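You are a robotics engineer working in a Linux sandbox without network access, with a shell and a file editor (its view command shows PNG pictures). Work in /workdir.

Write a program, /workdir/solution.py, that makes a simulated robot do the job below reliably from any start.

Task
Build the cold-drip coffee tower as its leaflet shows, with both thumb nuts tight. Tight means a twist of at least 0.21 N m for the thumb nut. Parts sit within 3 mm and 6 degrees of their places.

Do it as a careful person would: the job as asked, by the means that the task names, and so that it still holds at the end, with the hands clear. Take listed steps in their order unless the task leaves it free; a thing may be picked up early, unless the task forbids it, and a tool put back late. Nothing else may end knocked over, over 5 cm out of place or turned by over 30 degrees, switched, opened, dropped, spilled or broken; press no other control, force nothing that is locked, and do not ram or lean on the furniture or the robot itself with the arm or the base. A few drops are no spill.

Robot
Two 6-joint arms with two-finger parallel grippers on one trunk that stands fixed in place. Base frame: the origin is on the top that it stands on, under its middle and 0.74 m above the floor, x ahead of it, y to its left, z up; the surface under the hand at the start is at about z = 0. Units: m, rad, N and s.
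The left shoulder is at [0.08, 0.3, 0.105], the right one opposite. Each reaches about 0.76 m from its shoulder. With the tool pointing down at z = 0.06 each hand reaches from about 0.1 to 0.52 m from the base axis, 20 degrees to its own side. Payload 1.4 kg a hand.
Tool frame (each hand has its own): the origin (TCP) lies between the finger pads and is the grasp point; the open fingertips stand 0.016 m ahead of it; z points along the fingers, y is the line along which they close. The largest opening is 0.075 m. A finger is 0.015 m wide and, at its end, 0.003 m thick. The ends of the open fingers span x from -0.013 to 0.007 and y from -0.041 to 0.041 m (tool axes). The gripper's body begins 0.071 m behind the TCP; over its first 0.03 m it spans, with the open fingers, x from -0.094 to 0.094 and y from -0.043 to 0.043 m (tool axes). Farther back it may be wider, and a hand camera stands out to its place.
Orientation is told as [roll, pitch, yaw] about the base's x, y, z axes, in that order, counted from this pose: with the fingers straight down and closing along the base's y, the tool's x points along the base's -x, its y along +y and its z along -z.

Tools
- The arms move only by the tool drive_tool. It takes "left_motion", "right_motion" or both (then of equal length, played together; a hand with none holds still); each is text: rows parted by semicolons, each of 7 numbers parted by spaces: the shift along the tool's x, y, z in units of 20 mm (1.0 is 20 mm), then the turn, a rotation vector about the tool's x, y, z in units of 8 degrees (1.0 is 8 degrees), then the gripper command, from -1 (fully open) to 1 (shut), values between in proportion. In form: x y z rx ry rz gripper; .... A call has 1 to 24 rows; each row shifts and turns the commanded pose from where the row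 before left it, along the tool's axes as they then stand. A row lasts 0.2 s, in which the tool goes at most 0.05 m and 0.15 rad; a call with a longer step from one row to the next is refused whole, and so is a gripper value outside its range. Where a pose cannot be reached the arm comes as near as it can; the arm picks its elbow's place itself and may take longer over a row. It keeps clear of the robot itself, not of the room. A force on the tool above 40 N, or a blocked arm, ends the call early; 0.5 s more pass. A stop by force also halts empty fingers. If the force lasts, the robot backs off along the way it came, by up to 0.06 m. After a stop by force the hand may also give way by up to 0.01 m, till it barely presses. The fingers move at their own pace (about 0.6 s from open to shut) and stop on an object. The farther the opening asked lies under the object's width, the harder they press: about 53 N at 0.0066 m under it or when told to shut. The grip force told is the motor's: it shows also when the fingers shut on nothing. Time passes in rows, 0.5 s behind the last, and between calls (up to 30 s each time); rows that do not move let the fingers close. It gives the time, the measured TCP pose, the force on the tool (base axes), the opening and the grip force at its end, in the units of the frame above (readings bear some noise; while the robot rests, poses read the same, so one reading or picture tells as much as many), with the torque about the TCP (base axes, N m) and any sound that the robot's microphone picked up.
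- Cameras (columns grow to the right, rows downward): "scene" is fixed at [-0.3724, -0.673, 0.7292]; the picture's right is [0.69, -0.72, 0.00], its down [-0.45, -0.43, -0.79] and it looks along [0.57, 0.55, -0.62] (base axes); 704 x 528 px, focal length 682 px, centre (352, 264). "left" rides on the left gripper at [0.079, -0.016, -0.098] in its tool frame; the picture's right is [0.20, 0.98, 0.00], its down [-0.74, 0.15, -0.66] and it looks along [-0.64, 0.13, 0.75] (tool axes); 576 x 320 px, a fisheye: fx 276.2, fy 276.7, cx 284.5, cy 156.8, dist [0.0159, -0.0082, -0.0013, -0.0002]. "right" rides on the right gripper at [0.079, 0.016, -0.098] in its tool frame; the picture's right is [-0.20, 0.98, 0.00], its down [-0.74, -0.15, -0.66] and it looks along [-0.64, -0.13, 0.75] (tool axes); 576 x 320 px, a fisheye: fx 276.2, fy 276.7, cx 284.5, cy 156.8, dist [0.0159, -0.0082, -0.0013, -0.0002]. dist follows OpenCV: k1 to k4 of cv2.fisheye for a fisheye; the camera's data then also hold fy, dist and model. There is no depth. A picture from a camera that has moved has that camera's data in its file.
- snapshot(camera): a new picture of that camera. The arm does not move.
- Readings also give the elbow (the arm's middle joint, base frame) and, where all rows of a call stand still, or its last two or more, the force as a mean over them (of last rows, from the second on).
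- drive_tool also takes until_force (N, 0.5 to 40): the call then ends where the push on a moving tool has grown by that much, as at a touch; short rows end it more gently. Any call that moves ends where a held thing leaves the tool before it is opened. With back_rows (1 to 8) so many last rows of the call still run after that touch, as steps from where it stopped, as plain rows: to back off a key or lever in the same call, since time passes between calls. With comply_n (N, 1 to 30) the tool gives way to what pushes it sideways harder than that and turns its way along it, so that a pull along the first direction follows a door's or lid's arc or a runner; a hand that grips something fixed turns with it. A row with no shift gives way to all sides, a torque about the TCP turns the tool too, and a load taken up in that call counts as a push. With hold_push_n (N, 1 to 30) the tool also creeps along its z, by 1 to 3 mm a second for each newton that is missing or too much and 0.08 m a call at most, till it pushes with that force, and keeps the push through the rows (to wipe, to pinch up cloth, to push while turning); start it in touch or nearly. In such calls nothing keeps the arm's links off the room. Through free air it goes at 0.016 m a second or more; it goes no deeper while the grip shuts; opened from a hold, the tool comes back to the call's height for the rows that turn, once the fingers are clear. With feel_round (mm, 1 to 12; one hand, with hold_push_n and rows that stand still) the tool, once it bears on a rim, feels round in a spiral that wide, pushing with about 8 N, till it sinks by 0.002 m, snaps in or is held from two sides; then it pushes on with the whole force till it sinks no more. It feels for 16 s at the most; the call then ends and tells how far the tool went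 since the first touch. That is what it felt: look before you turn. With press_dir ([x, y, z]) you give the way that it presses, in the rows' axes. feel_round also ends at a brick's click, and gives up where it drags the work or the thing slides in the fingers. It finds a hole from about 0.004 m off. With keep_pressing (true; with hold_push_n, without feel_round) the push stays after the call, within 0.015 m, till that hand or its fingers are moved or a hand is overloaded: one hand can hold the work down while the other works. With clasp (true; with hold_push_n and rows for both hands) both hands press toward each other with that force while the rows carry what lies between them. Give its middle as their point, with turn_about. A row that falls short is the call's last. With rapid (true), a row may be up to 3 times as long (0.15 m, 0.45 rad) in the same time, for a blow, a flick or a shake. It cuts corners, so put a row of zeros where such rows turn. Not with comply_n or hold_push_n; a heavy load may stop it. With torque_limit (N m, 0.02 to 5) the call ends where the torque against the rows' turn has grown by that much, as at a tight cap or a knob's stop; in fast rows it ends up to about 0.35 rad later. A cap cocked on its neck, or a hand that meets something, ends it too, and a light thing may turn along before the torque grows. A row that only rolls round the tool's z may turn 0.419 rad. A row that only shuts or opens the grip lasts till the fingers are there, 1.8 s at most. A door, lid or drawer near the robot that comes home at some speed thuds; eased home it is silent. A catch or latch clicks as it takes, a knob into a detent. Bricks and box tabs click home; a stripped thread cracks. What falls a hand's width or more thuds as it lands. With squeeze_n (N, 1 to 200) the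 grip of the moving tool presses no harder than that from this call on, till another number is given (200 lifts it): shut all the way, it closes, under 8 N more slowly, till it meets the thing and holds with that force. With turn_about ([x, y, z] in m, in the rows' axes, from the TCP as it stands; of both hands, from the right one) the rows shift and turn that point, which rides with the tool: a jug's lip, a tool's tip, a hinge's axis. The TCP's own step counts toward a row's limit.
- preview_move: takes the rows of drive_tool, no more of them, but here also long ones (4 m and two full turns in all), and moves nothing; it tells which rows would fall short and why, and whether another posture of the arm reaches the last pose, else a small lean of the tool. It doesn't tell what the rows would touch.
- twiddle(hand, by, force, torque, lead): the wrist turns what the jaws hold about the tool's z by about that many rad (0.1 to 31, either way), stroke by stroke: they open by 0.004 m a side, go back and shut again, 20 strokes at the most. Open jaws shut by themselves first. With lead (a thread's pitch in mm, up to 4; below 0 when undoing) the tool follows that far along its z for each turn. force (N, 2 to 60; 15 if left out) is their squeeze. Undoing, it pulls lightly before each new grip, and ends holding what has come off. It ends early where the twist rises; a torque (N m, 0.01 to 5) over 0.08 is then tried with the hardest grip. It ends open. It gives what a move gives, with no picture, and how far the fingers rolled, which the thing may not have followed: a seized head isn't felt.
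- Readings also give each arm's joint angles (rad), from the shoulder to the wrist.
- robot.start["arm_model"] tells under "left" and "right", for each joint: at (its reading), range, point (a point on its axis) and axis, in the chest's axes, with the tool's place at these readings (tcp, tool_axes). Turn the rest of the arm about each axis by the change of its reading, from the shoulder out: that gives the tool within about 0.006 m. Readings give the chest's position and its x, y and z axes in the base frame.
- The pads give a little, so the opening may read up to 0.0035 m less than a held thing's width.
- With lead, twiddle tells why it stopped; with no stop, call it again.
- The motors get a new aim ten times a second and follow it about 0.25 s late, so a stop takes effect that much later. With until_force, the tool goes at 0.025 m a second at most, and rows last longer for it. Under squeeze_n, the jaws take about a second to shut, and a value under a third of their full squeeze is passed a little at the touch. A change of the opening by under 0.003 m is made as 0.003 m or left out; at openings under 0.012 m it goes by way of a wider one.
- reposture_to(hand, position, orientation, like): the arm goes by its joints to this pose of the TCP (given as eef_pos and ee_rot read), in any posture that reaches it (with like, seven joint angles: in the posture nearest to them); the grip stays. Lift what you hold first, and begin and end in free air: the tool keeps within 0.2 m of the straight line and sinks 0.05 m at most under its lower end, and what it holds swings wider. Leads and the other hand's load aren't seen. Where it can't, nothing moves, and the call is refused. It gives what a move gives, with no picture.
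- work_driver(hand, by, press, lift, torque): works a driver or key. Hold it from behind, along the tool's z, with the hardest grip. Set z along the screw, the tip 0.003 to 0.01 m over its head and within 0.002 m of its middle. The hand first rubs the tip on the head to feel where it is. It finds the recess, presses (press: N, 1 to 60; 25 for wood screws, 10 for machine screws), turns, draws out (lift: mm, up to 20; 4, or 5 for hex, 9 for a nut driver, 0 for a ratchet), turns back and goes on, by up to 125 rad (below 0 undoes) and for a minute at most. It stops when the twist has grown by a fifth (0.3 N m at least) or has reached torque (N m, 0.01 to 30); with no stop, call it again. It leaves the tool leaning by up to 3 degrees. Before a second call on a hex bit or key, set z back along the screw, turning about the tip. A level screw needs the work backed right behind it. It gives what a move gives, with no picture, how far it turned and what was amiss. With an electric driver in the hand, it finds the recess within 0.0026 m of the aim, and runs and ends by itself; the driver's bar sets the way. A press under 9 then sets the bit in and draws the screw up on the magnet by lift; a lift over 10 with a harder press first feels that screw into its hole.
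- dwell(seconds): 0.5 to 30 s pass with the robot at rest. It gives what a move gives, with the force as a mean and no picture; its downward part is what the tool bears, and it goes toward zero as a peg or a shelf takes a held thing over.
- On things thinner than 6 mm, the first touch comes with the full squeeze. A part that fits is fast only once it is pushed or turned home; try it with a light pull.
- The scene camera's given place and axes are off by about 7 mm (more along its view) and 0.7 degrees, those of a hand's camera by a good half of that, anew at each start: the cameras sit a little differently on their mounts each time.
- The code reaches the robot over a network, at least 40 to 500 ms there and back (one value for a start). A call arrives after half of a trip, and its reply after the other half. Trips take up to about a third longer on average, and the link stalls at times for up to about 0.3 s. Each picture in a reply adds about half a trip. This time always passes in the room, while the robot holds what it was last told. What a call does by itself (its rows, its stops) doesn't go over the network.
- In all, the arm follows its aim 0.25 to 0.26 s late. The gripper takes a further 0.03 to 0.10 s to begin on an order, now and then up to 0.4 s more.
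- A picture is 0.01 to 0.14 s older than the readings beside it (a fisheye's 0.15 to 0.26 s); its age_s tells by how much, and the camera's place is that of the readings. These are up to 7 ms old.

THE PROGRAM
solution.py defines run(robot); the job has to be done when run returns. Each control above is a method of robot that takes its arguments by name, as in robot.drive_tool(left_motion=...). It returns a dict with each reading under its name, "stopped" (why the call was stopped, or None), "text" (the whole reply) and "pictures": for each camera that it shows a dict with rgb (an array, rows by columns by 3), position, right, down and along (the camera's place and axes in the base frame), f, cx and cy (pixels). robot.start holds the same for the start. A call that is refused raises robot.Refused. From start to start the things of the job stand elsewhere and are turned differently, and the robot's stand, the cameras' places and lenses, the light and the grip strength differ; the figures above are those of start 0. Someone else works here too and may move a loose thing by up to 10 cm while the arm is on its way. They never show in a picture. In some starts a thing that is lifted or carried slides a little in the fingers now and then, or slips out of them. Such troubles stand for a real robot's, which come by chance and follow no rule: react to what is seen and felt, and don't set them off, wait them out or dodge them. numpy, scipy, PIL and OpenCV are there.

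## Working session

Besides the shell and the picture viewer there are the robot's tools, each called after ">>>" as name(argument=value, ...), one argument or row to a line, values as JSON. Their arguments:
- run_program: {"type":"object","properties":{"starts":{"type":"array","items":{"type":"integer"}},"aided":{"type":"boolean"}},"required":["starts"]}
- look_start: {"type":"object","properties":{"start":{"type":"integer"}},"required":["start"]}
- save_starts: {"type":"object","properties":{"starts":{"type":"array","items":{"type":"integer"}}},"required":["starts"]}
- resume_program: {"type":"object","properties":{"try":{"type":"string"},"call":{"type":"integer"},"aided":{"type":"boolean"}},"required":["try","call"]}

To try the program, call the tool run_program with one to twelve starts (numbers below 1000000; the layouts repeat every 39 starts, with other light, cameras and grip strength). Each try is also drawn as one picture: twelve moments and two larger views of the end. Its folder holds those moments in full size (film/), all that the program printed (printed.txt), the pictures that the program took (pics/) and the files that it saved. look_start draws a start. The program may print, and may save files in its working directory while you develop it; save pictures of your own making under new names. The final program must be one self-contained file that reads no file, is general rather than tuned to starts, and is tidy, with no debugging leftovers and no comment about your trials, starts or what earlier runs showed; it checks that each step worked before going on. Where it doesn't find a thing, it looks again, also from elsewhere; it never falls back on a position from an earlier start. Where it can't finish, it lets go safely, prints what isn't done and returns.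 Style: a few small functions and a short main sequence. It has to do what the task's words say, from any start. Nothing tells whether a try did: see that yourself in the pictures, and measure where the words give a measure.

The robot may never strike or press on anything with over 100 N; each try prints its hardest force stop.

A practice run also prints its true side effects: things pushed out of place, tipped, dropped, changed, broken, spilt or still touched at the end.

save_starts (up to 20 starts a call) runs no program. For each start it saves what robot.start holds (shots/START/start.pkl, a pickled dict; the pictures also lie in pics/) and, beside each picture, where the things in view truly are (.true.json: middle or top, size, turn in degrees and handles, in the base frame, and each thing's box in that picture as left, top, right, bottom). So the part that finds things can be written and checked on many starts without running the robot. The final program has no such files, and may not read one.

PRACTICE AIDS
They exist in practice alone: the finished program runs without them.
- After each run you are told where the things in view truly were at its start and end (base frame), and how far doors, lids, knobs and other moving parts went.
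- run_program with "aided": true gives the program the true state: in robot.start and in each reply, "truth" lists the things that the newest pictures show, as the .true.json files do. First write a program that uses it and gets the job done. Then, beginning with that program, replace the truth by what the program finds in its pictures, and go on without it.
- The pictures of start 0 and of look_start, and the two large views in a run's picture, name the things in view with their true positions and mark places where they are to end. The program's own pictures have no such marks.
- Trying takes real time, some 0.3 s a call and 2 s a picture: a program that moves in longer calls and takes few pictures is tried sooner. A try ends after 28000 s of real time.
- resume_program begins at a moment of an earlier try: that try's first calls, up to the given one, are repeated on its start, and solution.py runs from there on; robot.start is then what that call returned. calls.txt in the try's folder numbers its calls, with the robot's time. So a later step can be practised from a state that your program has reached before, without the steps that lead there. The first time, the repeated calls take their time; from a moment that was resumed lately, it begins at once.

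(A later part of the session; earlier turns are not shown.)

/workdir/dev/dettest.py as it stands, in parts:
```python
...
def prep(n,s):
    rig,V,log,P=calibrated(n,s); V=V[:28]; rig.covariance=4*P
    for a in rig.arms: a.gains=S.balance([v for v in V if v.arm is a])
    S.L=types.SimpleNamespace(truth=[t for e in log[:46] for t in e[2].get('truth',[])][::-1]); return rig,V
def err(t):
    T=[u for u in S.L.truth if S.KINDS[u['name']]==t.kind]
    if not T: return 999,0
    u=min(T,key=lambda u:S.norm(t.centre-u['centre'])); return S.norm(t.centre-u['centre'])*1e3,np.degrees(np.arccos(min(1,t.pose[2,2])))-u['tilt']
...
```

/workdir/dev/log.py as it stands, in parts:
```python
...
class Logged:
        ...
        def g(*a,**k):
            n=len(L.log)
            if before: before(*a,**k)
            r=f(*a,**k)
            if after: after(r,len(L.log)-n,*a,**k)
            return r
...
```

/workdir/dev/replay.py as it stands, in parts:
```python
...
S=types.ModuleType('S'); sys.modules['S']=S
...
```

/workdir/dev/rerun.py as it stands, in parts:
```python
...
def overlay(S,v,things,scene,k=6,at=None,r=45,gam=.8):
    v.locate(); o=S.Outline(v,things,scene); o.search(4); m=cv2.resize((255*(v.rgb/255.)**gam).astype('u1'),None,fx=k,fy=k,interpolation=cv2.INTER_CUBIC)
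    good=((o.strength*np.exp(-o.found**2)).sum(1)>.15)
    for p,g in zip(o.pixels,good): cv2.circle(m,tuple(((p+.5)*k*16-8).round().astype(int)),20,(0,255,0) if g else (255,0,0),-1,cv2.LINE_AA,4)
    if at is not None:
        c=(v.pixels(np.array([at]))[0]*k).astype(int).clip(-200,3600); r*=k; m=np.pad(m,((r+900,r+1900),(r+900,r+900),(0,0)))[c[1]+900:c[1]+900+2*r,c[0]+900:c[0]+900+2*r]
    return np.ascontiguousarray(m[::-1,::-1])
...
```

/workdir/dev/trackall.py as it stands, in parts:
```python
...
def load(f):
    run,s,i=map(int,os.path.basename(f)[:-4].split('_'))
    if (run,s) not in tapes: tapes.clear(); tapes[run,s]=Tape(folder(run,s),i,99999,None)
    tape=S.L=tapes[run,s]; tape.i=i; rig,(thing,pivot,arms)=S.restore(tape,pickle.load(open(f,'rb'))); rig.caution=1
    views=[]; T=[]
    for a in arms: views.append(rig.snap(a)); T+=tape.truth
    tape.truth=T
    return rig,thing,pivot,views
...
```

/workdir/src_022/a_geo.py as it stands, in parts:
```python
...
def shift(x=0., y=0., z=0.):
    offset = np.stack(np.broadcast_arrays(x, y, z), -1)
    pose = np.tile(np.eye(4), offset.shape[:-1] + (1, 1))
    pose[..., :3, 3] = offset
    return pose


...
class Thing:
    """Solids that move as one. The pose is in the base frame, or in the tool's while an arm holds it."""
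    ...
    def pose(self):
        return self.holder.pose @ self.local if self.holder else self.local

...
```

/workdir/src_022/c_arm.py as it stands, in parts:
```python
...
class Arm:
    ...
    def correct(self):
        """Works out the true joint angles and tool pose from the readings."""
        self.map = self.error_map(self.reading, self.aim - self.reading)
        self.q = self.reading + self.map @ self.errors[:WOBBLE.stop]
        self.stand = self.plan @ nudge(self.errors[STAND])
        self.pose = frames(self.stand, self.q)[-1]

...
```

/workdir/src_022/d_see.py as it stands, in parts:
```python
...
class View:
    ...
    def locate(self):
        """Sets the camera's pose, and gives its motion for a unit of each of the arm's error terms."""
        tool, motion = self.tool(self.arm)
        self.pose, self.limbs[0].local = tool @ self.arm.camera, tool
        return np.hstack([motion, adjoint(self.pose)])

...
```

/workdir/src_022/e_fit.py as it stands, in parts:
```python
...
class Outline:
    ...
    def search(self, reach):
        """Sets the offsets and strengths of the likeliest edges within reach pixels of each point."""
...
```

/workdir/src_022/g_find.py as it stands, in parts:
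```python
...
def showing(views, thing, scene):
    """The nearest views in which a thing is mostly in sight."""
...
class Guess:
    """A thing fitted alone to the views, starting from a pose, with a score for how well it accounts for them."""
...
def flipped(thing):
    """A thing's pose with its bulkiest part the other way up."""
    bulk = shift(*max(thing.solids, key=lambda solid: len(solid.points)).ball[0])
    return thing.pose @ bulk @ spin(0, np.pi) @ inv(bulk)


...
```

```bash
cd /workdir && cat src/d_see.py src/e_fit.py; cat dev/rerun.py
```

```text
# ---------------------------------------------------------------- pictures

# Each material's mean and spread in red against blue, in greenness and in brightness, all as logarithms.
TINTS = {
    'blue': [(-.42, .028, 4.85), (.05, .016, .3)], 'table': [(.41, .066, 5.), (.08, .02, .3)],
    'wood': [(.5, -.018, 4.25), (.16, .026, .4)], 'brass': [(1.15, .32, 4.35), (.32, .11, .5)],
    'glass': [(-.15, .085, 5.1), (.12, .028, .3)], 'orange': [(.74, .087, 5.), (.09, .024, .32)],
    'steel': [(-.06, 0, 4.7), (.1, .025, .5)], 'dark': [(-.04, 0, 3.7), (.11, .028, .45)],
    'paper': [(.06, .025, 5.25), (.08, .02, .25)]}
COLOURS = [*TINTS, 'vague']
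ALIKE = [('steel', 'dark', .7), ('dark', 'steel', .3), ('glass', 'paper', .3)]
GAMMA = 2.
BLUE = np.array([100, 128, 152])


def materials(rgb):
    """For each pixel, how likely it shows each material."""
    red, green, blue = np.log(np.moveaxis(rgb, -1, 0) + 8)
    tint = np.array([red - blue, green - (red + blue) / 2, (red + green + blue) / 3])
    likely = np.array([(1 + sum(((value - mean) / spread) ** 2 for value, mean, spread in zip(tint, *each)) / 6) ** -4.5
                       / float(np.prod(each[1])) for each in TINTS.values()])
    likely /= likely.sum(0) + 3
    for material, like, part in ALIKE:
        likely[COLOURS.index(material)] += part * likely[COLOURS.index(like)] * (1 - likely[COLOURS.index(material)])
    return np.moveaxis(likely, 0, -1)


def balance(views):
    """The gains that give the board its usual blue in these pictures of one camera."""
    seen = []
    for view in views:
        pixels = np.mgrid[40:536:4, 2:320:4].reshape(2, -1).T
        rays = view.rays(pixels) @ view.pose[:3, :3].T
        ground = view.pose[:3, 3] + rays * (view.pose[2, 3] / np.maximum(-rays[:, 2:], 1e-3))
        rgb = view.rgb[pixels[:, 1], pixels[:, 0]].astype(float)
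        seen.append(rgb[(abs(ground[:, :2] - [.32, 0]) < [.2, .6]).all(1) & (rgb[:, 2] > 1.18 * rgb[:, 0] + 4)])
    return np.float32(BLUE / np.median(np.vstack(seen), 0))


class View:
    """A hand camera's picture, with the state of the robot when it was taken."""

    def __init__(self, arm, picture, arms):
        self.arm, self.rgb = arm, picture['rgb']
        self.focal, self.centre = np.array([picture['f'], picture['fy']]), np.array([picture['cx'], picture['cy']])
        self.lens = np.r_[picture['dist'][::-1], 1]
        self.joints = {each: (each.reading, each.map) for each in arms}
        self.limbs = arm.things()[:3] + [thing for each in arms if each is not arm for thing in each.things()]
        self.noise, self.astray = np.zeros(6), False
        self.locate()

    @cached_property
    def image(self):
        return np.uint16(np.minimum(cv2.GaussianBlur((self.rgb * self.arm.gains) ** GAMMA, (0, 0), .6), 65535))

    @cached_property
    def materials(self):
        return np.vstack([np.uint8(255 * materials(np.float32(strip) ** (1 / GAMMA))) for strip in np.split(self.image, 8)])

    def inside(self, pixels):
        return (abs(pixels - self.centre) < self.centre - 4).all(-1) & (norm(pixels - self.centre, axis=-1) < 290)

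    def tool(self, arm):
        """An arm's tool pose, and its motion for a unit of each of the arm's errors but the mount's."""
        reading, error_map = self.joints[arm]
        q = reading + error_map @ arm.errors[:WOBBLE.stop] + self.noise * (arm is self.arm)
        return frames(arm.stand, q)[-1], np.hstack([twists(arm.stand, q) @ error_map, adjoint(arm.stand)])

    def locate(self):
        """Sets the camera's pose, and gives its motion for a unit of each of the arm's error terms."""
        tool, motion = self.tool(self.arm)
        self.pose, self.limbs[0].local = tool @ self.arm.camera, tool
        return np.hstack([motion, adjoint(self.pose)])

    def pixels(self, points):
        """Where points of the base frame lie in the picture."""
        points = (points - self.pose[:3, 3]) @ self.pose[:3, :3]
        out = np.hypot(points[:, 0], points[:, 1]) + 1e-12
        angle = np.minimum(np.arctan2(out, points[:, 2]), 1.5)
        return points[:, :2] * (angle * np.polyval(self.lens, angle ** 2) / out)[:, None] * self.focal + self.centre

    def rays(self, pixels):
        """The lines of sight of pixels, in the camera's axes."""
        flat = (pixels - self.centre) / self.focal
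        angle = out = norm(flat, axis=1) + 1e-12
        for _ in range(4):
            angle = out / np.polyval(self.lens, angle ** 2)
        return np.c_[flat * (np.sin(angle) / out)[:, None], np.cos(angle)]

    def pose_of(self, thing):
        return self.tool(thing.holder)[0] @ thing.local if thing.holder in self.joints else thing.pose

    def cast(self, things, rays):
        """The distance, thing's number and colour that each ray from the camera meets first."""
        reach, owner, colour = np.full(len(rays), np.inf), np.full(len(rays), -1), np.full(len(rays), -1)
        intos = inv([self.pose_of(thing) for thing in things]) @ self.pose
        middles = ((np.array([thing.middle for thing in things]) - intos[:, :3, 3])[:, None] @ intos[:, :3, :3])[:, 0]
        clear = (middles ** 2).sum(1) - [thing.radius ** 2 for thing in things]
        for number in np.flatnonzero((clear < 0) | ((middles @ rays.T).max(1, initial=0) ** 2 > clear)):
            met, shown = things[number].meet(intos[number, :3, 3], rays @ intos[number, :3, :3].T)
            first = met < reach
            reach[first], owner[first], colour[first] = met[first], number, shown[first]
        return reach, owner, colour

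    def own_hand(self):
        """The pixels that the camera's own fingers and palm cover."""
        mask = np.zeros(self.rgb.shape[:2], np.uint8)
        for solid in self.limbs[0].solids[:5]:
            spots = self.pixels(carry(self.limbs[0].pose, solid.points))
            cv2.fillConvexPoly(mask, cv2.convexHull(spots.round().astype(np.int32)), 1)
        return mask


def matches(views):
    """Features seen in two pictures: the pictures' numbers and the two lines of sight."""
    sift = cv2.SIFT_create(1200, contrastThreshold=.012, enable_precise_upscale=True)
    features, pairs = [], []
    for view in views:
        free = np.uint8(cv2.dilate(view.own_hand(), np.ones((25, 25))) == 0)
        free[:, :30] = free[:, -35:] = 0
        spots, marks = sift.detectAndCompute(cv2.cvtColor(view.rgb, cv2.COLOR_RGB2GRAY), free)
        features.append((view.rays(np.array([spot.pt for spot in spots])), np.sqrt(marks / marks.sum(1)[:, None])))
    for i, (rays, marks) in enumerate(features):
        for j, (other_rays, other_marks) in enumerate(features[:i]):
            gaps = 2 - 2 * marks @ other_marks.T
            best, two = gaps.argmin(1), np.partition(gaps, 1, axis=1)
            good = (two[:, 0] < .55 * two[:, 1]) & (gaps.argmin(0)[best] == np.arange(len(best)))
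            if good.sum() >= 8:
                pairs.append(np.c_[np.tile([i, j], (good.sum(), 1)), rays[good], other_rays[best[good]]])
    return np.vstack(pairs)


def calibrate(arms, views):
    """Sets the arms' errors so that the lines of sight of matched features meet; gives their covariance."""
    pairs = matches(views)
    first, second = pairs[:, :2].T.astype(int)
    size, columns = len(SPREAD), (pairs[:, :2, None].astype(int) * 6 + np.arange(6)).ravel()
    spread = np.r_[SPREAD, SPREAD, np.tile(SPREAD[WOBBLE], len(views))]
    state = np.zeros(len(spread))
    for turn in range(22):
        motion = np.zeros((len(views), 6, len(state)))
        for i, view in enumerate(views):
            own = view.locate()
            motion[i, :, arms.index(view.arm) * size:][:, :size] = own
            motion[i, :, 2 * size + 6 * i:][:, :6] = own[:, WOBBLE]
        poses = np.array([view.pose for view in views])
        a, b = [(poses[index, :3, :3] @ rays[..., None])[..., 0] for index, rays in ((first, pairs[:, 2:5]), (second, pairs[:, 5:]))]
        from_a, from_b = poses[first, :3, 3], poses[second, :3, 3]
        across_a, across_b = np.cross(from_b - from_a, a), np.cross(b, from_b - from_a)
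        scale = norm(np.c_[across_a, across_b], axis=1)
        miss = (across_a * b).sum(1) / scale
        pull = np.cross(a, b) - (miss / scale)[:, None] * (np.cross(a, across_a) + np.cross(across_b, b))
        slope = np.c_[-pull, np.cross(a, across_b) - np.cross(from_a, pull), pull, np.cross(b, across_a) + np.cross(from_b, pull)]
        width = max(.0015, .05 * .75 ** turn)
        weight = 1 / (1 + (miss / width) ** 2) / width
        slope = sparse.csr_matrix(((slope * (weight / scale)[:, None]).ravel(), columns, np.arange(len(miss) + 1) * 12),
                                  (len(miss), 6 * len(views)))
        motion = motion.reshape(-1, len(state))
        information = motion.T @ (slope.T @ slope).toarray() @ motion + np.diag(spread ** -2)
        state -= np.linalg.solve(information, motion.T @ (slope.T @ (miss * weight)) + state / spread ** 2)
        for arm, errors in zip(arms, state[:2 * size].reshape(2, -1)):
            arm.errors = errors.copy()
            arm.correct()
        for view, noise in zip(views, state[2 * size:].reshape(-1, 6)):
            view.noise = noise
    for view in views:
        view.locate()
    return inv(information)[:2 * size, :2 * size]


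# ---------------------------------------------------------------- fitting outlines

class Outline:
    """The edges that things should show in a view, and the edges found near them."""

    def __init__(self, view, things, scene):
        self.view = view
        eye, scene = view.pose[:3, 3], things + [each for each in scene if each not in things] + view.limbs
        lines = []
        for number, thing in enumerate(things):
            pose = view.pose_of(thing)
            gap = max(norm(pose[:3, 3] - eye), .1) * GAPS.get(thing.kind, .012)
            parts = [line for solid in thing.solids for line in solid.edges(carry(inv(pose), eye[None])[0], gap)]
            points, ways = map(np.vstack, zip(*parts))
            lines.append(np.c_[carry(pose, points), ways @ pose[:3, :3].T, np.full(len(points), number)])
        lines = np.vstack(lines)
        lines = lines[view.inside(view.pixels(lines[:, :3]))]
        self.points, self.owner = lines[:, :3], lines[:, 6].astype(int)
        self.pixels = view.pixels(self.points)
        self.normals = unit(view.pixels(self.points + 1e-5 * lines[:, 3:6]) - self.pixels)[:, ::-1] * [1, -1]
        own, self.colours = self.sides(scene, .2)
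        self.expected = np.where(own, self.colours, -1)
        self.keep(own.any(1) & (self.colours[:, 0] != self.colours[:, 1]) & (self.colours.max(1) < len(TINTS)))
        self.keep((self.sides(scene, 1.8)[1] == self.colours).all(1))
        slope = np.stack([((view.pixels(self.points + step) - self.pixels) * self.normals).sum(1)
                          for step in 1e-5 * np.eye(3)], 1) / 1e-5
        self.slope = np.c_[slope, np.cross(self.points, slope)]

    def keep(self, chosen):
        for name, values in vars(self).items():
            if isinstance(values, np.ndarray):
                setattr(self, name, values[chosen])

    def across(self, offsets):
        return self.pixels[:, None] + np.reshape(offsets, (-1, 1)) * self.normals[:, None]

    def sides(self, scene, offset):
        """On either side of each edge point: whether its own thing shows there, and the colour."""
        rays = self.view.rays(self.across([-offset, offset]).reshape(-1, 2))
        _, owner, colour = self.view.cast(scene, rays)
        return owner.reshape(-1, 2) == self.owner[:, None], colour.reshape(-1, 2)

    def search(self, reach):
        """Sets the offsets and strengths of the likeliest edges within reach pixels of each point."""
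        offsets = np.arange(-reach - 3, reach + 3.1)
        spots = np.float32(self.across(offsets))
        profile = np.stack([ndimage.map_coordinates(plane, spots.T[::-1], np.float32, order=1, mode='nearest').T
                            for plane in self.view.image.transpose(2, 0, 1)], -1)
        change = norm(profile[:, 2:] - profile[:, :-2], axis=-1)
        before, here, after = change[:, 1:-3], change[:, 2:-2], change[:, 3:-1]
        profile **= 1 / GAMMA
        contrast = ((profile[:, 4:-2] - profile[:, 2:-4]) ** 2).sum(-1)
        strength = (here > before) * (here >= after) * contrast / (contrast + 12 ** 2) * self.view.inside(spots[:, 3:-3])
        found = offsets[3:-3] + (after - before) / np.maximum(4 * here - 2 * (before + after), 1e-6)
        self.sharp = np.minimum((strength * np.exp(-found ** 2)).sum(1), 1)
        likely, rows = materials(profile), np.arange(len(profile))
        ends = likely[:, 1:-5], likely[:, 5:-1]
        for side in 0, 1:
            inner, outer = [end[rows, :, self.expected[:, side]] for end in (ends[side], ends[1 - side])]
            agrees = np.clip(1.5 * (inner - outer) + .3 * inner + .03, 0, 1)
            strength *= np.where(self.expected[:, side, None] >= 0, agrees, 1)
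        best = np.argsort(-strength * np.exp(-(offsets[3:-3] / reach) ** 2), axis=1)[:, :4]
        self.found, self.strength = np.take_along_axis(found, best, 1), np.take_along_axis(strength, best, 1)


# The angle between edge points as the camera sees them, where it is not the usual one, and their noise in pixels.
GAPS, NOISE = {'board': .04, 'nut': .006, 'leaflet': .04}, 2.


def fit(views, things, scene, arms, covariance, rounds):
    """Moves the things, and the arms' errors, so that the outlines meet their edges in the views.

    The state holds the errors of each arm, then a small step of each thing. Gives its new covariance
    and, for each thing, how many of its edge points were in view, which part of them was found
    in its colours, and which part in any colours. A view whose edges mostly fail to meet is marked as astray.
    """
    size, errors, poses = len(SPREAD), [arm.errors for arm in arms], [thing.local for thing in things]
    state, prior, doubt = np.zeros(len(covariance)), inv(covariance), covariance
    for turn in range(rounds):
        slopes, outlines = [], []
        for view in views:
            motion = np.zeros((len(things), 6, len(state)))
            for number, thing in enumerate(things):
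                motion[number, :, size * len(arms) + 6 * number:][:, :6] = adjoint(view.pose_of(thing))
                if thing.holder in arms:
                    motion[number, :, size * arms.index(thing.holder):][:, :MOUNT.start] = view.tool(thing.holder)[1]
                elif thing.holder in things:
                    motion[number, :, size * len(arms) + 6 * things.index(thing.holder):][:, :6] = adjoint(thing.holder.pose)
            if view.arm in arms:
                motion[:, :, size * arms.index(view.arm):][:, :, :size] -= view.locate()
            outline = Outline(view, things, scene)
            slope = np.zeros((len(outline.owner), len(state)))
            for number in np.unique(outline.owner):
                slope[outline.owner == number] = outline.slope[outline.owner == number] @ motion[number]
            outline.doubt = np.minimum(np.sqrt((slope @ doubt * slope).sum(1)), 12) * (1 if turn == 0 else 2) + .3 * (rounds - turn)
            outline.search(int(4 + 2.2 * outline.doubt.max(initial=0)))
            slopes.append(slope)
            outlines.append(outline)
        slope, start = np.vstack(slopes), state
        found, strength, sharp, widths, owner = [np.concatenate([getattr(outline, name) for outline in outlines])
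                                                 for name in ('found', 'strength', 'sharp', 'doubt', 'owner')]
        for cooling in 1, 1, .7, .5, .35, .2, .1, 0, 0:
            width = np.hypot(.7, widths * cooling)[:, None]
            share = strength * np.exp(-((found - (slope @ (state - start))[:, None]) / width) ** 2 / 2)
            trust = share.sum(1) / (share.sum(1) + .15)
            target = (share * found).sum(1) / (share.sum(1) + 1e-12) + slope @ start
            weighted = slope.T * trust / (NOISE ** 2 + (widths * cooling) ** 2)
            doubt = inv(prior + weighted @ slope)
            state = doubt @ (weighted @ target)
        for arm, old, step in zip(arms, errors, state[:size * len(arms)].reshape(-1, size)):
            arm.errors = old + step
            arm.correct()
        for thing, old, step in zip(things, poses, state[size * len(arms):].reshape(-1, 6)):
            thing.local = old @ nudge(step)
    for view, part in zip(views, np.split(trust, np.cumsum([len(each) for each in slopes]))):
        view.astray = len(part) > 60 and part.mean() < .33
    counts = np.bincount(owner, minlength=len(things))
    parts = [np.bincount(owner, each, len(things)) / np.maximum(counts, 1) for each in (trust, sharp)]
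    return (doubt + doubt.T) / 2, dict(zip(things, zip(counts, *parts)))
# exact replay of a logged run from a checkpoint with the code of that run (src_NNN); stops at a call and hands over the live state
import sys,types,glob,pickle,numpy as np,cv2
sys.path.insert(0,'/workdir/dev')
from view import sheet,folder
np.set_printoptions(precision=4,suppress=True,linewidth=200)
def module(src):
    S=types.ModuleType('S'); sys.modules['S']=S
    for f in sorted(glob.glob('/workdir/%s/[a-z]_*.py'%src))+['/workdir/dev/log.py']: exec(compile(open(f).read(),f,'exec'),S.__dict__)
    S.say=print; return S
class Halt(BaseException): pass
class Tape:
    class Refused(Exception): pass
    def __init__(s,d,i,stop,hook): s.d,s.i,s.stop,s.hook=d,i,stop,hook; s.log=pickle.load(open(d+'/log.pkl','rb')); s.truth=None; s.off=None
    def __getattr__(s,name):
        def call(**k):
            s.i+=1
            if s.i>s.stop: raise Halt
            n,kk,r,_=s.log[s.i]; assert n==name,(s.i,n,name)
            if kk!=k and not s.off: s.off=s.i; print('differs from',s.i)
            s.truth=r.get('truth',s.truth)
            if s.hook: s.hook(s.i,name,k,r)
            return dict(r,pictures={c:dict(p,rgb=cv2.imread(s.d+'/v%04d.png'%s.i)[...,::-1].copy()) for c,p in r.get('pictures',{}).items()})
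        return call
def rerun(S,n,s,stop,hook=None,box=None):
    "runs till the call after `stop` is about to be made; gives the rig and the frames' locals"
    d=folder(n,s); data=max([c for c in (pickle.load(open(f,'rb')) for f in glob.glob(d+'/ck_*.pkl')) if c[2]<stop],key=lambda c:c[2])
    tape=S.L=Tape(d,data[2],stop,hook); rig,parts=S.restore(tape,data); todo=list(parts)
    if box is not None: box.append(rig)
    try:
        for step in S.STEPS:
            part=todo.pop(0)[1] if todo else S.persist(rig,S.mount,step)
            if step.kind=='nut': todo.pop(0) if todo else S.persist(rig,S.screw,part)
            rig.mounted[step]=part
        S.finish(rig)
    except Halt:
        tb=sys.exc_info()[2]; F={}
        while tb: F[tb.tb_frame.f_code.co_name]=dict(tb.tb_frame.f_locals); tb=tb.tb_next
        return rig,F
def overlay(S,v,things,scene,k=6,at=None,r=45,gam=.8):
    v.locate(); o=S.Outline(v,things,scene); o.search(4); m=cv2.resize((255*(v.rgb/255.)**gam).astype('u1'),None,fx=k,fy=k,interpolation=cv2.INTER_CUBIC)
    good=((o.strength*np.exp(-o.found**2)).sum(1)>.15)
    for p,g in zip(o.pixels,good): cv2.circle(m,tuple(((p+.5)*k*16-8).round().astype(int)),20,(0,255,0) if g else (255,0,0),-1,cv2.LINE_AA,4)
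    if at is not None:
        c=(v.pixels(np.array([at]))[0]*k).astype(int).clip(-200,3600); r*=k; m=np.pad(m,((r+900,r+1900),(r+900,r+900),(0,0)))[c[1]+900:c[1]+900+2*r,c[0]+900:c[0]+900+2*r]
    return np.ascontiguousarray(m[::-1,::-1])
def watch_looks(S,f):
    "calls f(rig,views,call) after each absorb"
    real=S.Rig.absorb
    def absorb(rig,views,*a):
        real(rig,views,*a); f(rig,views,rig.robot.i)
    S.Rig.absorb=absorb
```

```bash
cd /workdir && export OMP_NUM_THREADS=1 OPENBLAS_NUM_THREADS=1 && python3 - <<'E'
import glob,json,collections
seen={}
for f in sorted(glob.glob('shots/*/pics/*scene*.true.json')):
    s=int(f.split('/')[1]); 
    T=json.load(open(f)); T=T if isinstance(T,list) else T.get('things',T)
    seen.setdefault(s%39,[(t['name'].split()[-1],t.get('tilt')) for t in T if t.get('tilt',0)>12])
print(len(seen)); print({k:v for k,v in sorted(seen.items()) if v})
E
cat dev/dettest.py; sed -n 80,140p dev/log.py
```

```text
38
{2: [('flask', 90)], 3: [('strainer', 20)], 4: [('flask', 90)], 5: [('shelf', 15)], 6: [('flask', 90), ('lid', 20)], 7: [('shelf', 13), ('lid', 23)], 9: [('nut', 54)], 11: [('carafe', 19)], 12: [('shelf', 14)], 13: [('shelf', 13), ('strainer', 20)], 14: [('shelf', 15)], 16: [('lid', 24)], 17: [('cylinder', 90)], 20: [('nut', 53)], 22: [('carafe', 19)], 23: [('cylinder', 70), ('lid', 22)], 24: [('flask', 90)], 31: [('shelf', 16)], 32: [('shelf', 16)], 33: [('carafe', 15)], 34: [('shelf', 15), ('nut', 56)], 36: [('flask', 30)], 37: [('nut', 47)], 38: [('lid', 21)]}
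import sys,os; sys.path.insert(0,'/workdir/dev')
from replay import *
def prep(n,s):
    rig,V,log,P=calibrated(n,s); V=V[:28]; rig.covariance=4*P
    for a in rig.arms: a.gains=S.balance([v for v in V if v.arm is a])
    S.L=types.SimpleNamespace(truth=[t for e in log[:46] for t in e[2].get('truth',[])][::-1]); return rig,V
def err(t):
    T=[u for u in S.L.truth if S.KINDS[u['name']]==t.kind]
    if not T: return 999,0
    u=min(T,key=lambda u:S.norm(t.centre-u['centre'])); return S.norm(t.centre-u['centre'])*1e3,np.degrees(np.arccos(min(1,t.pose[2,2])))-u['tilt']
if __name__=='__main__':
  for a in sys.argv[1:]:
    rig,V=prep(*map(int,a.split(':'))); t0=time.time()
    rig.lost=[S.Thing(k,S.shift()) for k in ['board','leaflet','base']+[s.kind for s in S.STEPS]]; miss=[]
    try: S.search(rig,V); miss=[t.kind for t in rig.lost]
    except S.Trouble as e: miss=[str(e)]
    P=[t for t in rig.things if t.kind not in S.FIXTURES and err(t)[0]<900]
    D=np.array([min([np.array(u['centre'])-t.centre for u in S.L.truth if S.KINDS[u['name']]==t.kind],key=S.norm) for t in P]); C=np.array([t.centre for t in P])
    A=np.vstack([np.c_[np.eye(3),np.cross(c,np.eye(3))] for c in C]); w=np.ones(len(A))
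    for _ in range(5): x=np.linalg.lstsq(A*w[:,None],D.ravel()*w,rcond=None)[0]; R=(D.ravel()-A@x).reshape(-1,3); w=np.repeat(1/np.hypot(.002,S.norm(R,axis=1)),3)
    G={g.thing:g for g in rig.guesses}; lo=min(P,key=lambda t:G[t].support)
    print(a,'%.0fs'%(time.time()-t0),'n%d'%len(rig.things),'2nd',[m for m in miss if m],'gauge %.0f'%(S.norm(D,axis=1).mean()*1e3),'low',lo.kind,'%.2f'%G[lo].support,'leaf %.0f'%err(rig.one('leaflet'))[0],'false %.2f'%max([g.support for g in rig.guesses if g.thing not in rig.things and err(g.thing)[0]>20],default=0),
          ' '.join('%s e%.0f t%.0f s%.2f'%(t.kind,S.norm(r)*1e3,err(t)[1],G[t].support) for t,r in zip(P,R) if S.norm(r)>.003 or abs(err(t)[1])>3),flush=True)
    os.makedirs('/workdir/found',exist_ok=True); pickle.dump(([(t.kind,t.pose) for t in rig.things],[x.errors for x in rig.arms]),open('/workdir/found/%s.pkl'%a.split(':')[1],'wb'))
    wrap(None,'review',lambda r,n,rig:say('REVIEW',r,'; '.join('%s %s m%.0f'%(p.kind,((p.local[:3,3]/MM)-[s.x,0,s.seat]).round(1),p.missed) for s,p in rig.mounted.items())))
    def persisted(r,n,rig,action,subject):
        PARTS.append((action.__name__,r)); say('DONE',action.__name__,subject.kind,'setbacks',rig.setbacks,tdiff(r),(r.local[:3,3]/MM).round(1)); checkpoint(rig,len(PARTS))
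    wrap(None,'persist',persisted); wrap(None,'take_stock',lambda r,n,rig:checkpoint(rig,0))
    G['print']=lambda *a,**k:(PRINT(*a,**k),k or say('PRINT',*a,traceback.format_exc() if isinstance(__import__('sys').exc_info()[1],ValueError) else ''))
PARTS=[]; PRINT=print
def checkpoint(rig,tag):
    memo={}
    def enc(o):
        if isinstance(o,(Arm,Thing,Rig)):
            if id(o) not in memo:
                memo[id(o)]=[type(o).__name__,None]; memo[id(o)][1]={k:enc(v) for k,v in vars(o).items() if k not in('solids','points','middle','robot','guesses','found')}
            return ('@',id(o))
        if isinstance(o,Step): return ('S',list(o))
        if isinstance(o,Grasp): return ('G',[enc(x) for x in o])
        if isinstance(o,(list,tuple)): return ('L',[enc(x) for x in o])
        if isinstance(o,dict): return ('D',[(enc(k),enc(v)) for k,v in o.items()])
        return o
    root=enc([rig,PARTS]); pickle.dump((root,memo,len(L.log)-1),open('ck_%s.pkl'%tag,'wb')); say('CHECKPOINT',tag,'cpu %.0f'%time.process_time(),'MB',__import__('resource').getrusage(0).ru_maxrss//1024); L.save()
def restore(robot,data):
    root,memo,_=data; objs={i:object.__new__(globals()[c]) for i,(c,_) in memo.items()}
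    def dec(o):
        if not isinstance(o,tuple): return o
        return objs[o[1]] if o[0]=='@' else Step(*o[1]) if o[0]=='S' else Grasp(*map(dec,o[1])) if o[0]=='G' else [dec(x) for x in o[1]] if o[0]=='L' else {dec(k):dec(v) for k,v in o[1]}
    for i,(c,v) in memo.items():
        if c in('Thing','Seat'): Thing.__init__(objs[i],v['kind'],None)
        vars(objs[i]).update({k:dec(x) for k,x in v.items()})
    rig,parts=dec(root); rig.robot=robot; rig.mounted={}; rig.support={k:tuple(v) for k,v in rig.support.items()}; return rig,parts
def resumed(data):
    "makes run() go on from a checkpoint"
    G=globals(); rig,parts=restore(L,data); real,todo=G['persist'],list(parts); PARTS.extend(parts)
    Rig.__init__=lambda self,robot:vars(self).update(vars(rig)); G['take_stock']=lambda rig:None
    G['persist']=lambda *a:todo.pop(0)[1] if todo else real(*a)
main=final=run
def run(robot):
    global say, L
    np.set_printoptions(precision=4,suppress=True,linewidth=200)
    L=Logged(robot); say=L.say
    try: trace(); main(L)
    except Exception: say(traceback.format_exc()); PRINT('CRASH')
    L.save()
```

```bash
cd /workdir && cat src/f_rig.py
```

```text
# ---------------------------------------------------------------- the robot

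# Joint angles of the left arm, mirrored for the right, from which the cameras cover the table.
SURVEY = np.array([
    [0, -.09, 1.25, 1.36, 0, 0], [-.6, -.3, 1.45, 1.35, -.1, -.8], [-.73, -.66, 1.79, 1.21, -.36, -1.61],
    [-.09, -.31, 1.66, 1.24, .46, -1.9], [.55, -.85, 1.98, 1.3, .57, -1.9], [1.18, -.52, 1.82, 1.4, .63, -1.9],
    [.7, -.23, 1.48, 1.47, .83, -1.9], [.7, -.45, 1.5, 1.4, .35, .1], [1.03, -.25, 1.47, 1.21, .2, 1.9],
    [.15, .11, 1.41, 1.47, -.77, 1.78], [-.06, -.61, 1.83, 1.27, -.7, 1.86], [-.89, -.71, 1.95, 1.43, -.69, 1.9],
    [-.99, -.33, 1.66, 1.47, -.61, 1.9], [-.47, -.27, 1.45, 1.35, -.07, .97]])
PARK = np.array([1.2, .4, 1, 1.35, 0, 0])


def mirrored(arm, q):
    return q * [arm.side, 1, 1, 1, arm.side, arm.side]


class Rig:
    """The robot and what it knows of the things around it."""

    def __init__(self, robot):
        self.robot, self.rng = robot, np.random.default_rng(0)
        self.arms = [Arm(name, robot.start) for name in SIDES]
        self.things, self.support, self.covariance = [], {}, np.diag(np.tile(SPREAD, 2) ** 2)
        self.lost, self.mounted, self.setbacks, self.caution = [], {}, 0, 1.
        self.mast = Thing('mast', spin(1, -.2))
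        self.fixed = [Thing('table', shift()), self.mast] + [Thing('foot', shift(.06, .3 * side)) for side in (1, -1)]

    def other(self, arm):
        return self.arms[arm is self.arms[0]]

    def one(self, kind):
        return next(thing for thing in self.things + self.lost if thing.kind == kind)

    def loose(self):
        """The things that may get out of place: those on the table, and those in the tower that no rod holds."""
        return [thing for thing in self.things if thing.kind not in FIXTURES and (
            not thing.holder or thing.holder in self.things and thing.kind not in ('tube', 'shelf', 'nut'))]

    def call(self, control, aims, **arguments):
        """Uses a control that leaves some arms with new commands, and takes in the readings."""
        try:
            reply = getattr(self.robot, control)(**arguments)
        except self.robot.Refused as refusal:
            raise Stopped(refusal) from None
        for number, arm in enumerate(self.arms):
            before, arm.aim = arm.reading, aims.get(arm, arm.aim)
            arm.read(reply)
            keep, wobble = np.exp(-norm(arm.reading - before) / .25), number * len(SPREAD) + np.r_[WOBBLE]
            self.covariance[wobble] *= keep
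            self.covariance[:, wobble] *= keep
            self.covariance[wobble, wobble] += (1 - keep ** 2) * SPREAD[WOBBLE] ** 2
            arm.errors[WOBBLE] *= keep
            arm.correct()
        return reply

    # ---- moving

    def drive(self, aims, **options):
        """Plays commands, given for each arm that moves."""
        aims = {arm: arm.spaced(each) for arm, each in aims.items()}
        length = max(map(len, aims.values()))
        for i in range(0, length, 24):
            parts = {arm: (each + each[-1:] * length)[i:min(i + 24, length)] for arm, each in aims.items()}
            rows = {arm.name + '_motion': arm.rows(part) for arm, part in parts.items()}
            reply = self.call('drive_tool', {arm: part[-1] for arm, part in parts.items()}, **rows, **options)
            if reply['stopped'] or any('out of reach' in key for key in reply):
                self.relax()
                raise Stopped(reply['stopped'] or 'a pose was out of reach')

    def relax(self):
        """Makes the places where the arms stand their commands; a stop of one arm resets those of both."""
        aims = {arm: np.clip(arm.reading, LOW + .005, HIGH - .005) for arm in self.arms}
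        for arm in self.arms:
            pose = frames(arm.plan, aims[arm])[-1] @ DOWN
            self.call('reposture_to', aims, hand=arm.name, position=pose[:3, 3].tolist(),
                      orientation=Rotation.from_matrix(pose[:3, :3]).as_euler('xyz').tolist())

    def follow(self, arm, *paths, pace=1., free=True, **options):
        """Takes an arm along dense joint paths, one after the other."""
        if not np.isfinite(np.vstack(paths)).all():
            raise Trouble('a pose is out of reach')
        path = np.vstack([paced(each, pace) for each in paths])
        self.drive({arm: arm.aims([*path, path[-1]])}, **options)
        if free:
            arm.learn(abs(path[-1] - path[max(-6, -len(path))]) > .01, .3)

    def slide(self, arm, goal, **options):
        self.follow(arm, straight(arm, arm.pose, goal), **options)

    def retreat(self, arm, distance):
        """Draws a hand back and up, as far as the arm allows."""
        self.follow(arm, arm.within_reach(straight(arm, arm.pose, backed(arm.pose, distance))), pace=.7, free=False)

    def creep(self, arm, goal, points, tolerance):
        """Brings an arm the last millimetres to a tool pose, judged at some points, reversing few joints."""
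        target = solve(arm.stand, goal)
        weights = [np.c_[np.eye(3), np.cross(point, np.eye(3))] * [[1], [1], [.4]] / len(points) ** .5 for point in points]
        effect = np.vstack(weights + [.04 * np.eye(6)[3:]]) @ twists(arm.stand, target)
        levers, stuck = norm(effect, axis=0), np.zeros(6, bool)
        for _ in range(4):
            miss = effect @ (target - arm.q)
            if not norm(miss) > tolerance:
                break
            options = []
            for flips in np.ndindex(*[2] * 6):
                way = np.where(arm.way < 0, -1, 1) * (1 - 2 * np.array(flips))
                step, rest = nnls(np.vstack([effect * way, np.diag(.15 * levers)]), np.r_[miss, np.zeros(6)])
                options.append((np.hypot(rest, .0015 * norm(levers * flips)), step * way))
            step = min(options, key=lambda option: option[0])[1]
            step[abs(step) * levers < .05 * MM] = 0
            way, before = np.sign(step), arm.reading
            turned = np.where(way < 0, *arm.drag(arm.q)) - .002 * way
            lead = np.where(way * arm.way < 0, turned, arm.aim - arm.reading + .0015 * way * stuck)
            lead = np.clip(lead, *arm.drag(arm.q) + [[-.012], [.012]])
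            arm.way = np.where(way, way, arm.way)
            self.drive({arm: [arm.command(arm.q + step, lead)] * 2})
            moved = (arm.reading - before) * way
            stuck = moved < .3 * abs(step)
            arm.learn(moved > .0012, .6)

    def space(self, arm, openings=None, more=()):
        things = [thing for thing in self.things if thing is not arm.held]
        load = [carry(arm.held.local, arm.held.points)] if arm.held else []
        things += [self.mast] + self.other(arm).things() + list(more)
        return Space(arm, things, [arm.width] if openings is None else openings, load)

    def travel(self, arm, goal, opening=None):
        """Takes an arm to joint angles by a clear way; the fingers move only where they have room."""
        if opening and abs(opening - arm.opening) > MM:
            here, there = self.space(arm, np.linspace(arm.width, opening, 4))(np.array([arm.q, goal]))
            if here < .003:
                self.travel(arm, goal if there > .003 else mirrored(arm, PARK))
            wide = arm.opening
            self.grip(arm, opening)
            if arm.width > opening + .005:
                self.grip(arm, wide)
                self.retreat(arm, .04)
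                raise Trouble('something is between the fingers')
        if abs(goal - arm.q).max() > .04:
            corners = route(self.space(arm), arm.q, goal, self.rng)
            self.follow(arm, *map(between, corners, corners[1:]))

    def grip(self, arm, opening, **options):
        arm.opening = opening
        try:
            self.drive({arm: [arm.aim]}, **options)
        except Stopped:
            self.drive({arm: [arm.aim]}, **options)

    # ---- seeing

    def snap(self, arm):
        return View(arm, self.robot.snapshot(camera=arm.name)['pictures'][arm.name], self.arms)

    def survey(self):
        """Raises both hands and takes pictures from all round."""
        self.relax()
        views = []
        for q in [None, *SURVEY]:
            goals = {arm: arm.q - [0, 0, .65, 0, 0, 0] if q is None else mirrored(arm, q) for arm in self.arms}
            paths = {arm: paced(between(arm.q, goal)) for arm, goal in goals.items()}
            self.drive({arm: arm.aims([*path, path[-1]]) for arm, path in paths.items()})
            for arm in self.arms:
                arm.opening = SHUT
                if q is not None:
                    views.append(self.snap(arm))
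        return views

    def doubt(self, thing, spread, frame=None, fresh=False):
        """Adds doubt about a thing's pose, in the axes of a frame given in its own; fresh forgets the old."""
        if thing not in self.things:
            self.things.append(thing)
            self.covariance = block_diag(self.covariance, np.zeros((6, 6)))
        own = 2 * len(SPREAD) + 6 * self.things.index(thing) + np.arange(6)
        if fresh:
            self.covariance[own] = self.covariance[:, own] = 0
        root = (np.eye(6) if frame is None else adjoint(frame)) * np.multiply(spread, [MM] * 3 + [DEG] * 3)
        self.covariance[np.ix_(own, own)] += root @ root.T + 1e-12 * np.eye(6)

    def loosen(self, thing, amount, fresh=False):
        """Adds doubt in every direction, such that a thing's surface may be off by about so many mm."""
        angle = amount * MM / norm(thing.points - thing.middle, axis=1).mean() / DEG
        level = thing.pose[2, 2] > np.cos(DEG) and not fresh
        self.doubt(thing, np.array([amount] * 3 + [angle] * 3) * [1, 1, 1 - level / 2, 1 - .9 * level, 1 - .9 * level, 1], shift(*thing.middle), fresh)

    def lose(self, thing):
        """Forgets where a thing is."""
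        own = 2 * len(SPREAD) + 6 * self.things.index(thing) + np.arange(6)
        self.covariance = np.delete(np.delete(self.covariance, own, 0), own, 1)
        if thing.holder in self.arms:
            thing.holder.held = None
        thing.local, thing.holder, thing.missed = thing.pose, None, 0
        self.mounted = {step: part for step, part in self.mounted.items() if part is not thing}
        self.things.remove(thing)
        self.lost.append(thing)

    def fasten(self, thing, holder):
        """Lets a thing ride on another from now on."""
        thing.local, thing.holder = inv(holder.pose) @ thing.pose, holder
        self.loosen(thing, .5, fresh=True)

    def absorb(self, views, rounds=4):
        """Brings the arms' errors and all poses up to date with some pictures."""
        self.covariance, found = fit(views, self.things, self.things + self.fixed, self.arms, self.covariance, rounds)
        self.found = found  # DEV
        self.support = {thing: (count, max(coloured, .7 * sharp)) for thing, (count, coloured, sharp) in found.items()}

    def look(self, *arms, first=None):
        """Takes in a new picture from each of some hands, and notes the things that fail to show in them."""
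        for thing in self.things:
            self.doubt(thing, (.1, .1, .03, .02, .02, .05))
        views = [self.snap(arm) for arm in arms]
        if first:
            first(views)
        self.absorb(views)
        for view in [view for view in views if view.astray]:
            wobble = self.arms.index(view.arm) * len(SPREAD) + np.r_[WOBBLE]
            self.covariance[wobble, wobble] += .008 ** 2
            self.absorb(views)
        for thing, (count, support) in self.support.items():
            thing.missed = max(0, thing.missed + min(count, 80) * (.25 - support))
```

```bash
cd /workdir && export OMP_NUM_THREADS=1 OPENBLAS_NUM_THREADS=1 && cat dev/replay.py | head -30; for d in runs/0[12]*_start*; do s=${d##*start}; l=$((s%39)); case $l in 2|4|6|24|17|23|36) [ -f $d/log.pkl ] && echo -n "$d($l) ";; esac; done
```

```text
import sys,types,glob,pickle,numpy as np,cv2,time
sys.path.insert(0,'/workdir/dev')
from view import load,sheet,folder
np.set_printoptions(precision=4,suppress=True,linewidth=200)
S=types.ModuleType('S'); sys.modules['S']=S
for f in sorted(glob.glob('/workdir/src/[a-z]_*.py'))+['/workdir/dev/log.py']: exec(compile(open(f).read(),f,'exec'),S.__dict__)
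S.say=print
def replay(n,s=None,upto=None):
    d=folder(n,s); log=load(n,s) if n>8 else None
    if log is None:
        log=load(n,s); log[0][2]['pictures']=pickle.load(open('/workdir/shots/%s/start.pkl'%d.split('start')[-1],'rb'))['pictures']
    rig=S.Rig(types.SimpleNamespace(start=log[0][2])); T={a:S.frames(a.plan,a.aim)[-1] for a in rig.arms}; views=[]
    for i,(name,k,r,_) in enumerate(log[1:upto],1):
        if name=='snapshot':
            if k['camera']=='scene': continue
            a=rig.arms[k['camera']=='right']; v=S.View(a,r['pictures'][a.name],rig.arms); v.i=i; v.truth=r.get('truth'); views.append(v)
        elif 'left_eef_pos' in r:
            for a in rig.arms:
                if name=='drive_tool' and a.name+'_motion' in k:
                    for row in k[a.name+'_motion'].split(';'): T[a]=T[a]@S.nudge(np.array(row.split()[:6],float)*np.repeat([.02,8*S.DEG],3))
                    a.aim=S.solve(a.plan,T[a])
                a.read(r)
    return rig,views,log
def calibrated(n,s):
    rig,views,log=replay(n,s,46); f='/tmp/cal_%d_%d.pkl'%(n,s)
    try: P,E,N=pickle.load(open(f,'rb'))
    except Exception:
        P=S.calibrate(rig.arms,views[:28]); E=[a.errors for a in rig.arms]; N=[v.noise for v in views]; pickle.dump((P,E,N),open(f,'wb'))
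    for a,e in zip(rig.arms,E): a.errors=e.copy(); a.correct()
    for v,e in zip(views,N): v.noise=e.copy(); v.locate()
runs/014_start23(23) runs/014_start24(24) runs/014_start36(36) runs/014_start4(4) runs/014_start6(6) runs/016_start17(17) runs/016_start2(2) runs/017_start2(2) runs/017_start24(24) runs/017_start36(36) runs/017_start4(4) runs/017_start6(6) runs/018_start56(17) runs/018_start62(23) runs/018_start63(24) runs/018_start75(36) runs/021_start158(2) runs/021_start160(4) runs/021_start162(6) runs/021_start180(24) runs/022_start199(4) runs/022_start212(17) runs/022_start219(24) 
```

```bash
cd /workdir && export OMP_NUM_THREADS=1 OPENBLAS_NUM_THREADS=1 && for d in runs/014_start23 runs/016_start17 runs/017_start2 runs/018_start56 runs/018_start62 runs/021_start158 runs/022_start199; do echo $d $(ls $d/v00*.png 2>/dev/null | wc -l); done; cat > dev/fliptest.py <<'E'
import sys; sys.path.insert(0,'/workdir/dev')
from dettest import *
for a in sys.argv[1:]:
    rig,V=prep(*map(int,a.split(':'))); t0=time.time()
    rig.lost=[S.Thing(k,S.shift()) for k in ['board','leaflet','base']+[s.kind for s in S.STEPS]]
    S.search(rig,V)
    for t in rig.things:
        if t.pose[2,2]<.8 and t.kind!='nut':
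            scene=[x for x in rig.things+rig.fixed if x is not t]
            G=[S.Guess(t.kind,p,V,scene) for p in (t.pose,S.flipped(t))]
            print(a,t.kind,*['| e%.0f t%.0f s%.2f c%.2f a%.2f sc%.2f'%(*err(g.thing),g.support,g.clarity,g.area*1e3,g.score*1e3) for g in G],'%.0fs'%(time.time()-t0),flush=True)
    pickle.dump(([(t.kind,t.pose) for t in rig.things],[x.errors for x in rig.arms]),open('/workdir/found/%s.pkl'%a.split(':')[1],'wb'))
E
(python3 dev/fliptest.py 22:199 22:212 21:158 21:162 > /tmp/f1.txt 2>&1 &  python3 dev/fliptest.py 22:219 21:160 21:180 18:62 > /tmp/f2.txt 2>&1; wait); cat /tmp/f1.txt /tmp/f2.txt
```

```text
runs/014_start23 28
runs/016_start17 48
runs/017_start2 45
runs/018_start56 47
runs/018_start62 47
runs/021_start158 44
runs/022_start199 45
22:199 flask | e6 t1 s0.67 c0.65 a2.65 sc1.75 | e17 t-4 s0.64 c0.59 a2.61 sc1.67 71s
22:212 grounds | e5 t-2 s0.58 c0.53 a1.98 sc1.12 | e19 t-0 s0.39 c0.37 a1.41 sc0.54 67s
21:158 flask | e3 t-0 s0.66 c0.67 a2.77 sc1.82 | e23 t1 s0.44 c0.44 a2.70 sc1.20 64s
21:162 flask | e10 t0 s0.67 c0.64 a3.15 sc2.10 | e28 t-1 s0.45 c0.43 a2.59 sc1.17 71s
22:219 flask | e11 t1 s0.66 c0.64 a2.15 sc1.41 | e31 t-2 s0.52 c0.48 a2.53 sc1.31 69s
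21:160 flask | e5 t2 s0.61 c0.59 a2.44 sc1.48 | e18 t-4 s0.60 c0.55 a2.37 sc1.29 72s
21:180 flask | e11 t1 s0.62 c0.61 a2.01 sc1.24 | e31 t-2 s0.51 c0.49 a2.39 sc1.20 66s
18:62 grounds | e5 t-0 s0.61 c0.58 a1.89 sc1.15 | e13 t41 s0.39 c0.38 a1.28 sc0.35 67s
```

```bash
cd /workdir && export OMP_NUM_THREADS=1 OPENBLAS_NUM_THREADS=1 && cat dev/view.py | head -30 && cat > /tmp/a.py <<'E'
import sys; sys.path.insert(0,'/workdir/dev')
from dettest import *
from rerun import overlay
import rerun as R_
sys.modules['S']=S
ims=[]
for n,s in (22,199),(22,219):
    rig,V=prep(n,s); T,E=pickle.load(open('found/%d.pkl'%s,'rb'))
    for a,e in zip(rig.arms,E): a.errors=e; a.correct()
    for v in V: v.locate()
    things=[S.Thing(k,p) for k,p in T]; t=[x for x in things if x.kind=='flask'][0]; scene=[x for x in things+rig.fixed if x is not t]
    vs=S.showing(V,t,scene); print(len(vs))
    for p in t.pose,S.flipped(t):
        g=S.Guess('flask',p,V,scene)
        ims+=[overlay(S,v,[g.thing],scene,k=3,at=t.centre,r=48) for v in (vs+vs)[:5]]
cv2.imwrite('/tmp/a.png',np.vstack([np.hstack(ims[i:i+5]) for i in range(0,20,5)])[...,::-1])
E
python3 /tmp/a.py
```

```text
import pickle,sys,glob,numpy as np,cv2
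def folder(n,s=None): return sorted(glob.glob('/workdir/runs/%03d_%s'%(n,'*' if s is None else 'start%d'%s)))[0]
def load(n,s=None):
    d=folder(n,s); log=pickle.load(open(d+'/log.pkl','rb'))
    for i,e in enumerate(log):
        for c,p in e[2].get('pictures',{}).items(): p['rgb']=cv2.imread(d+('/v%04d.png'%i if i else '/s_%s.png'%c))[...,::-1].copy()
    return log
def shots(log):
    out=[];r=log[0][2]
    for i,e in enumerate(log):
        if 'left_eef_pos' in e[2]: r=e[2]
        if e[0]=='snapshot': c=e[1]['camera']; out.append(dict(i=i,cam=c,pic=e[2]['pictures'][c],r=r,truth=e[2].get('truth'),cmd=e[3]))
    return out
def sheet(ims,cols,scale=1,path='/tmp/m.png',labels=None):
    ims=[cv2.resize(np.ascontiguousarray(m),None,fx=scale,fy=scale,interpolation=cv2.INTER_CUBIC if scale>1 else cv2.INTER_AREA) for m in ims]
    H=max(m.shape[0] for m in ims);W=max(m.shape[1] for m in ims)
    S=np.zeros((H*(-(-len(ims)//cols)),W*cols,3),np.uint8)
    for i,m in enumerate(ims):
        if m.ndim==2: m=np.dstack([m]*3)
        if labels is not None: cv2.putText(m,str(labels[i]),(3,16),0,.55,(255,255,0),2)
        S[i//cols*H:i//cols*H+m.shape[0],i%cols*W:i%cols*W+m.shape[1]]=m
    cv2.imwrite(path,S[...,::-1])
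9
7
```

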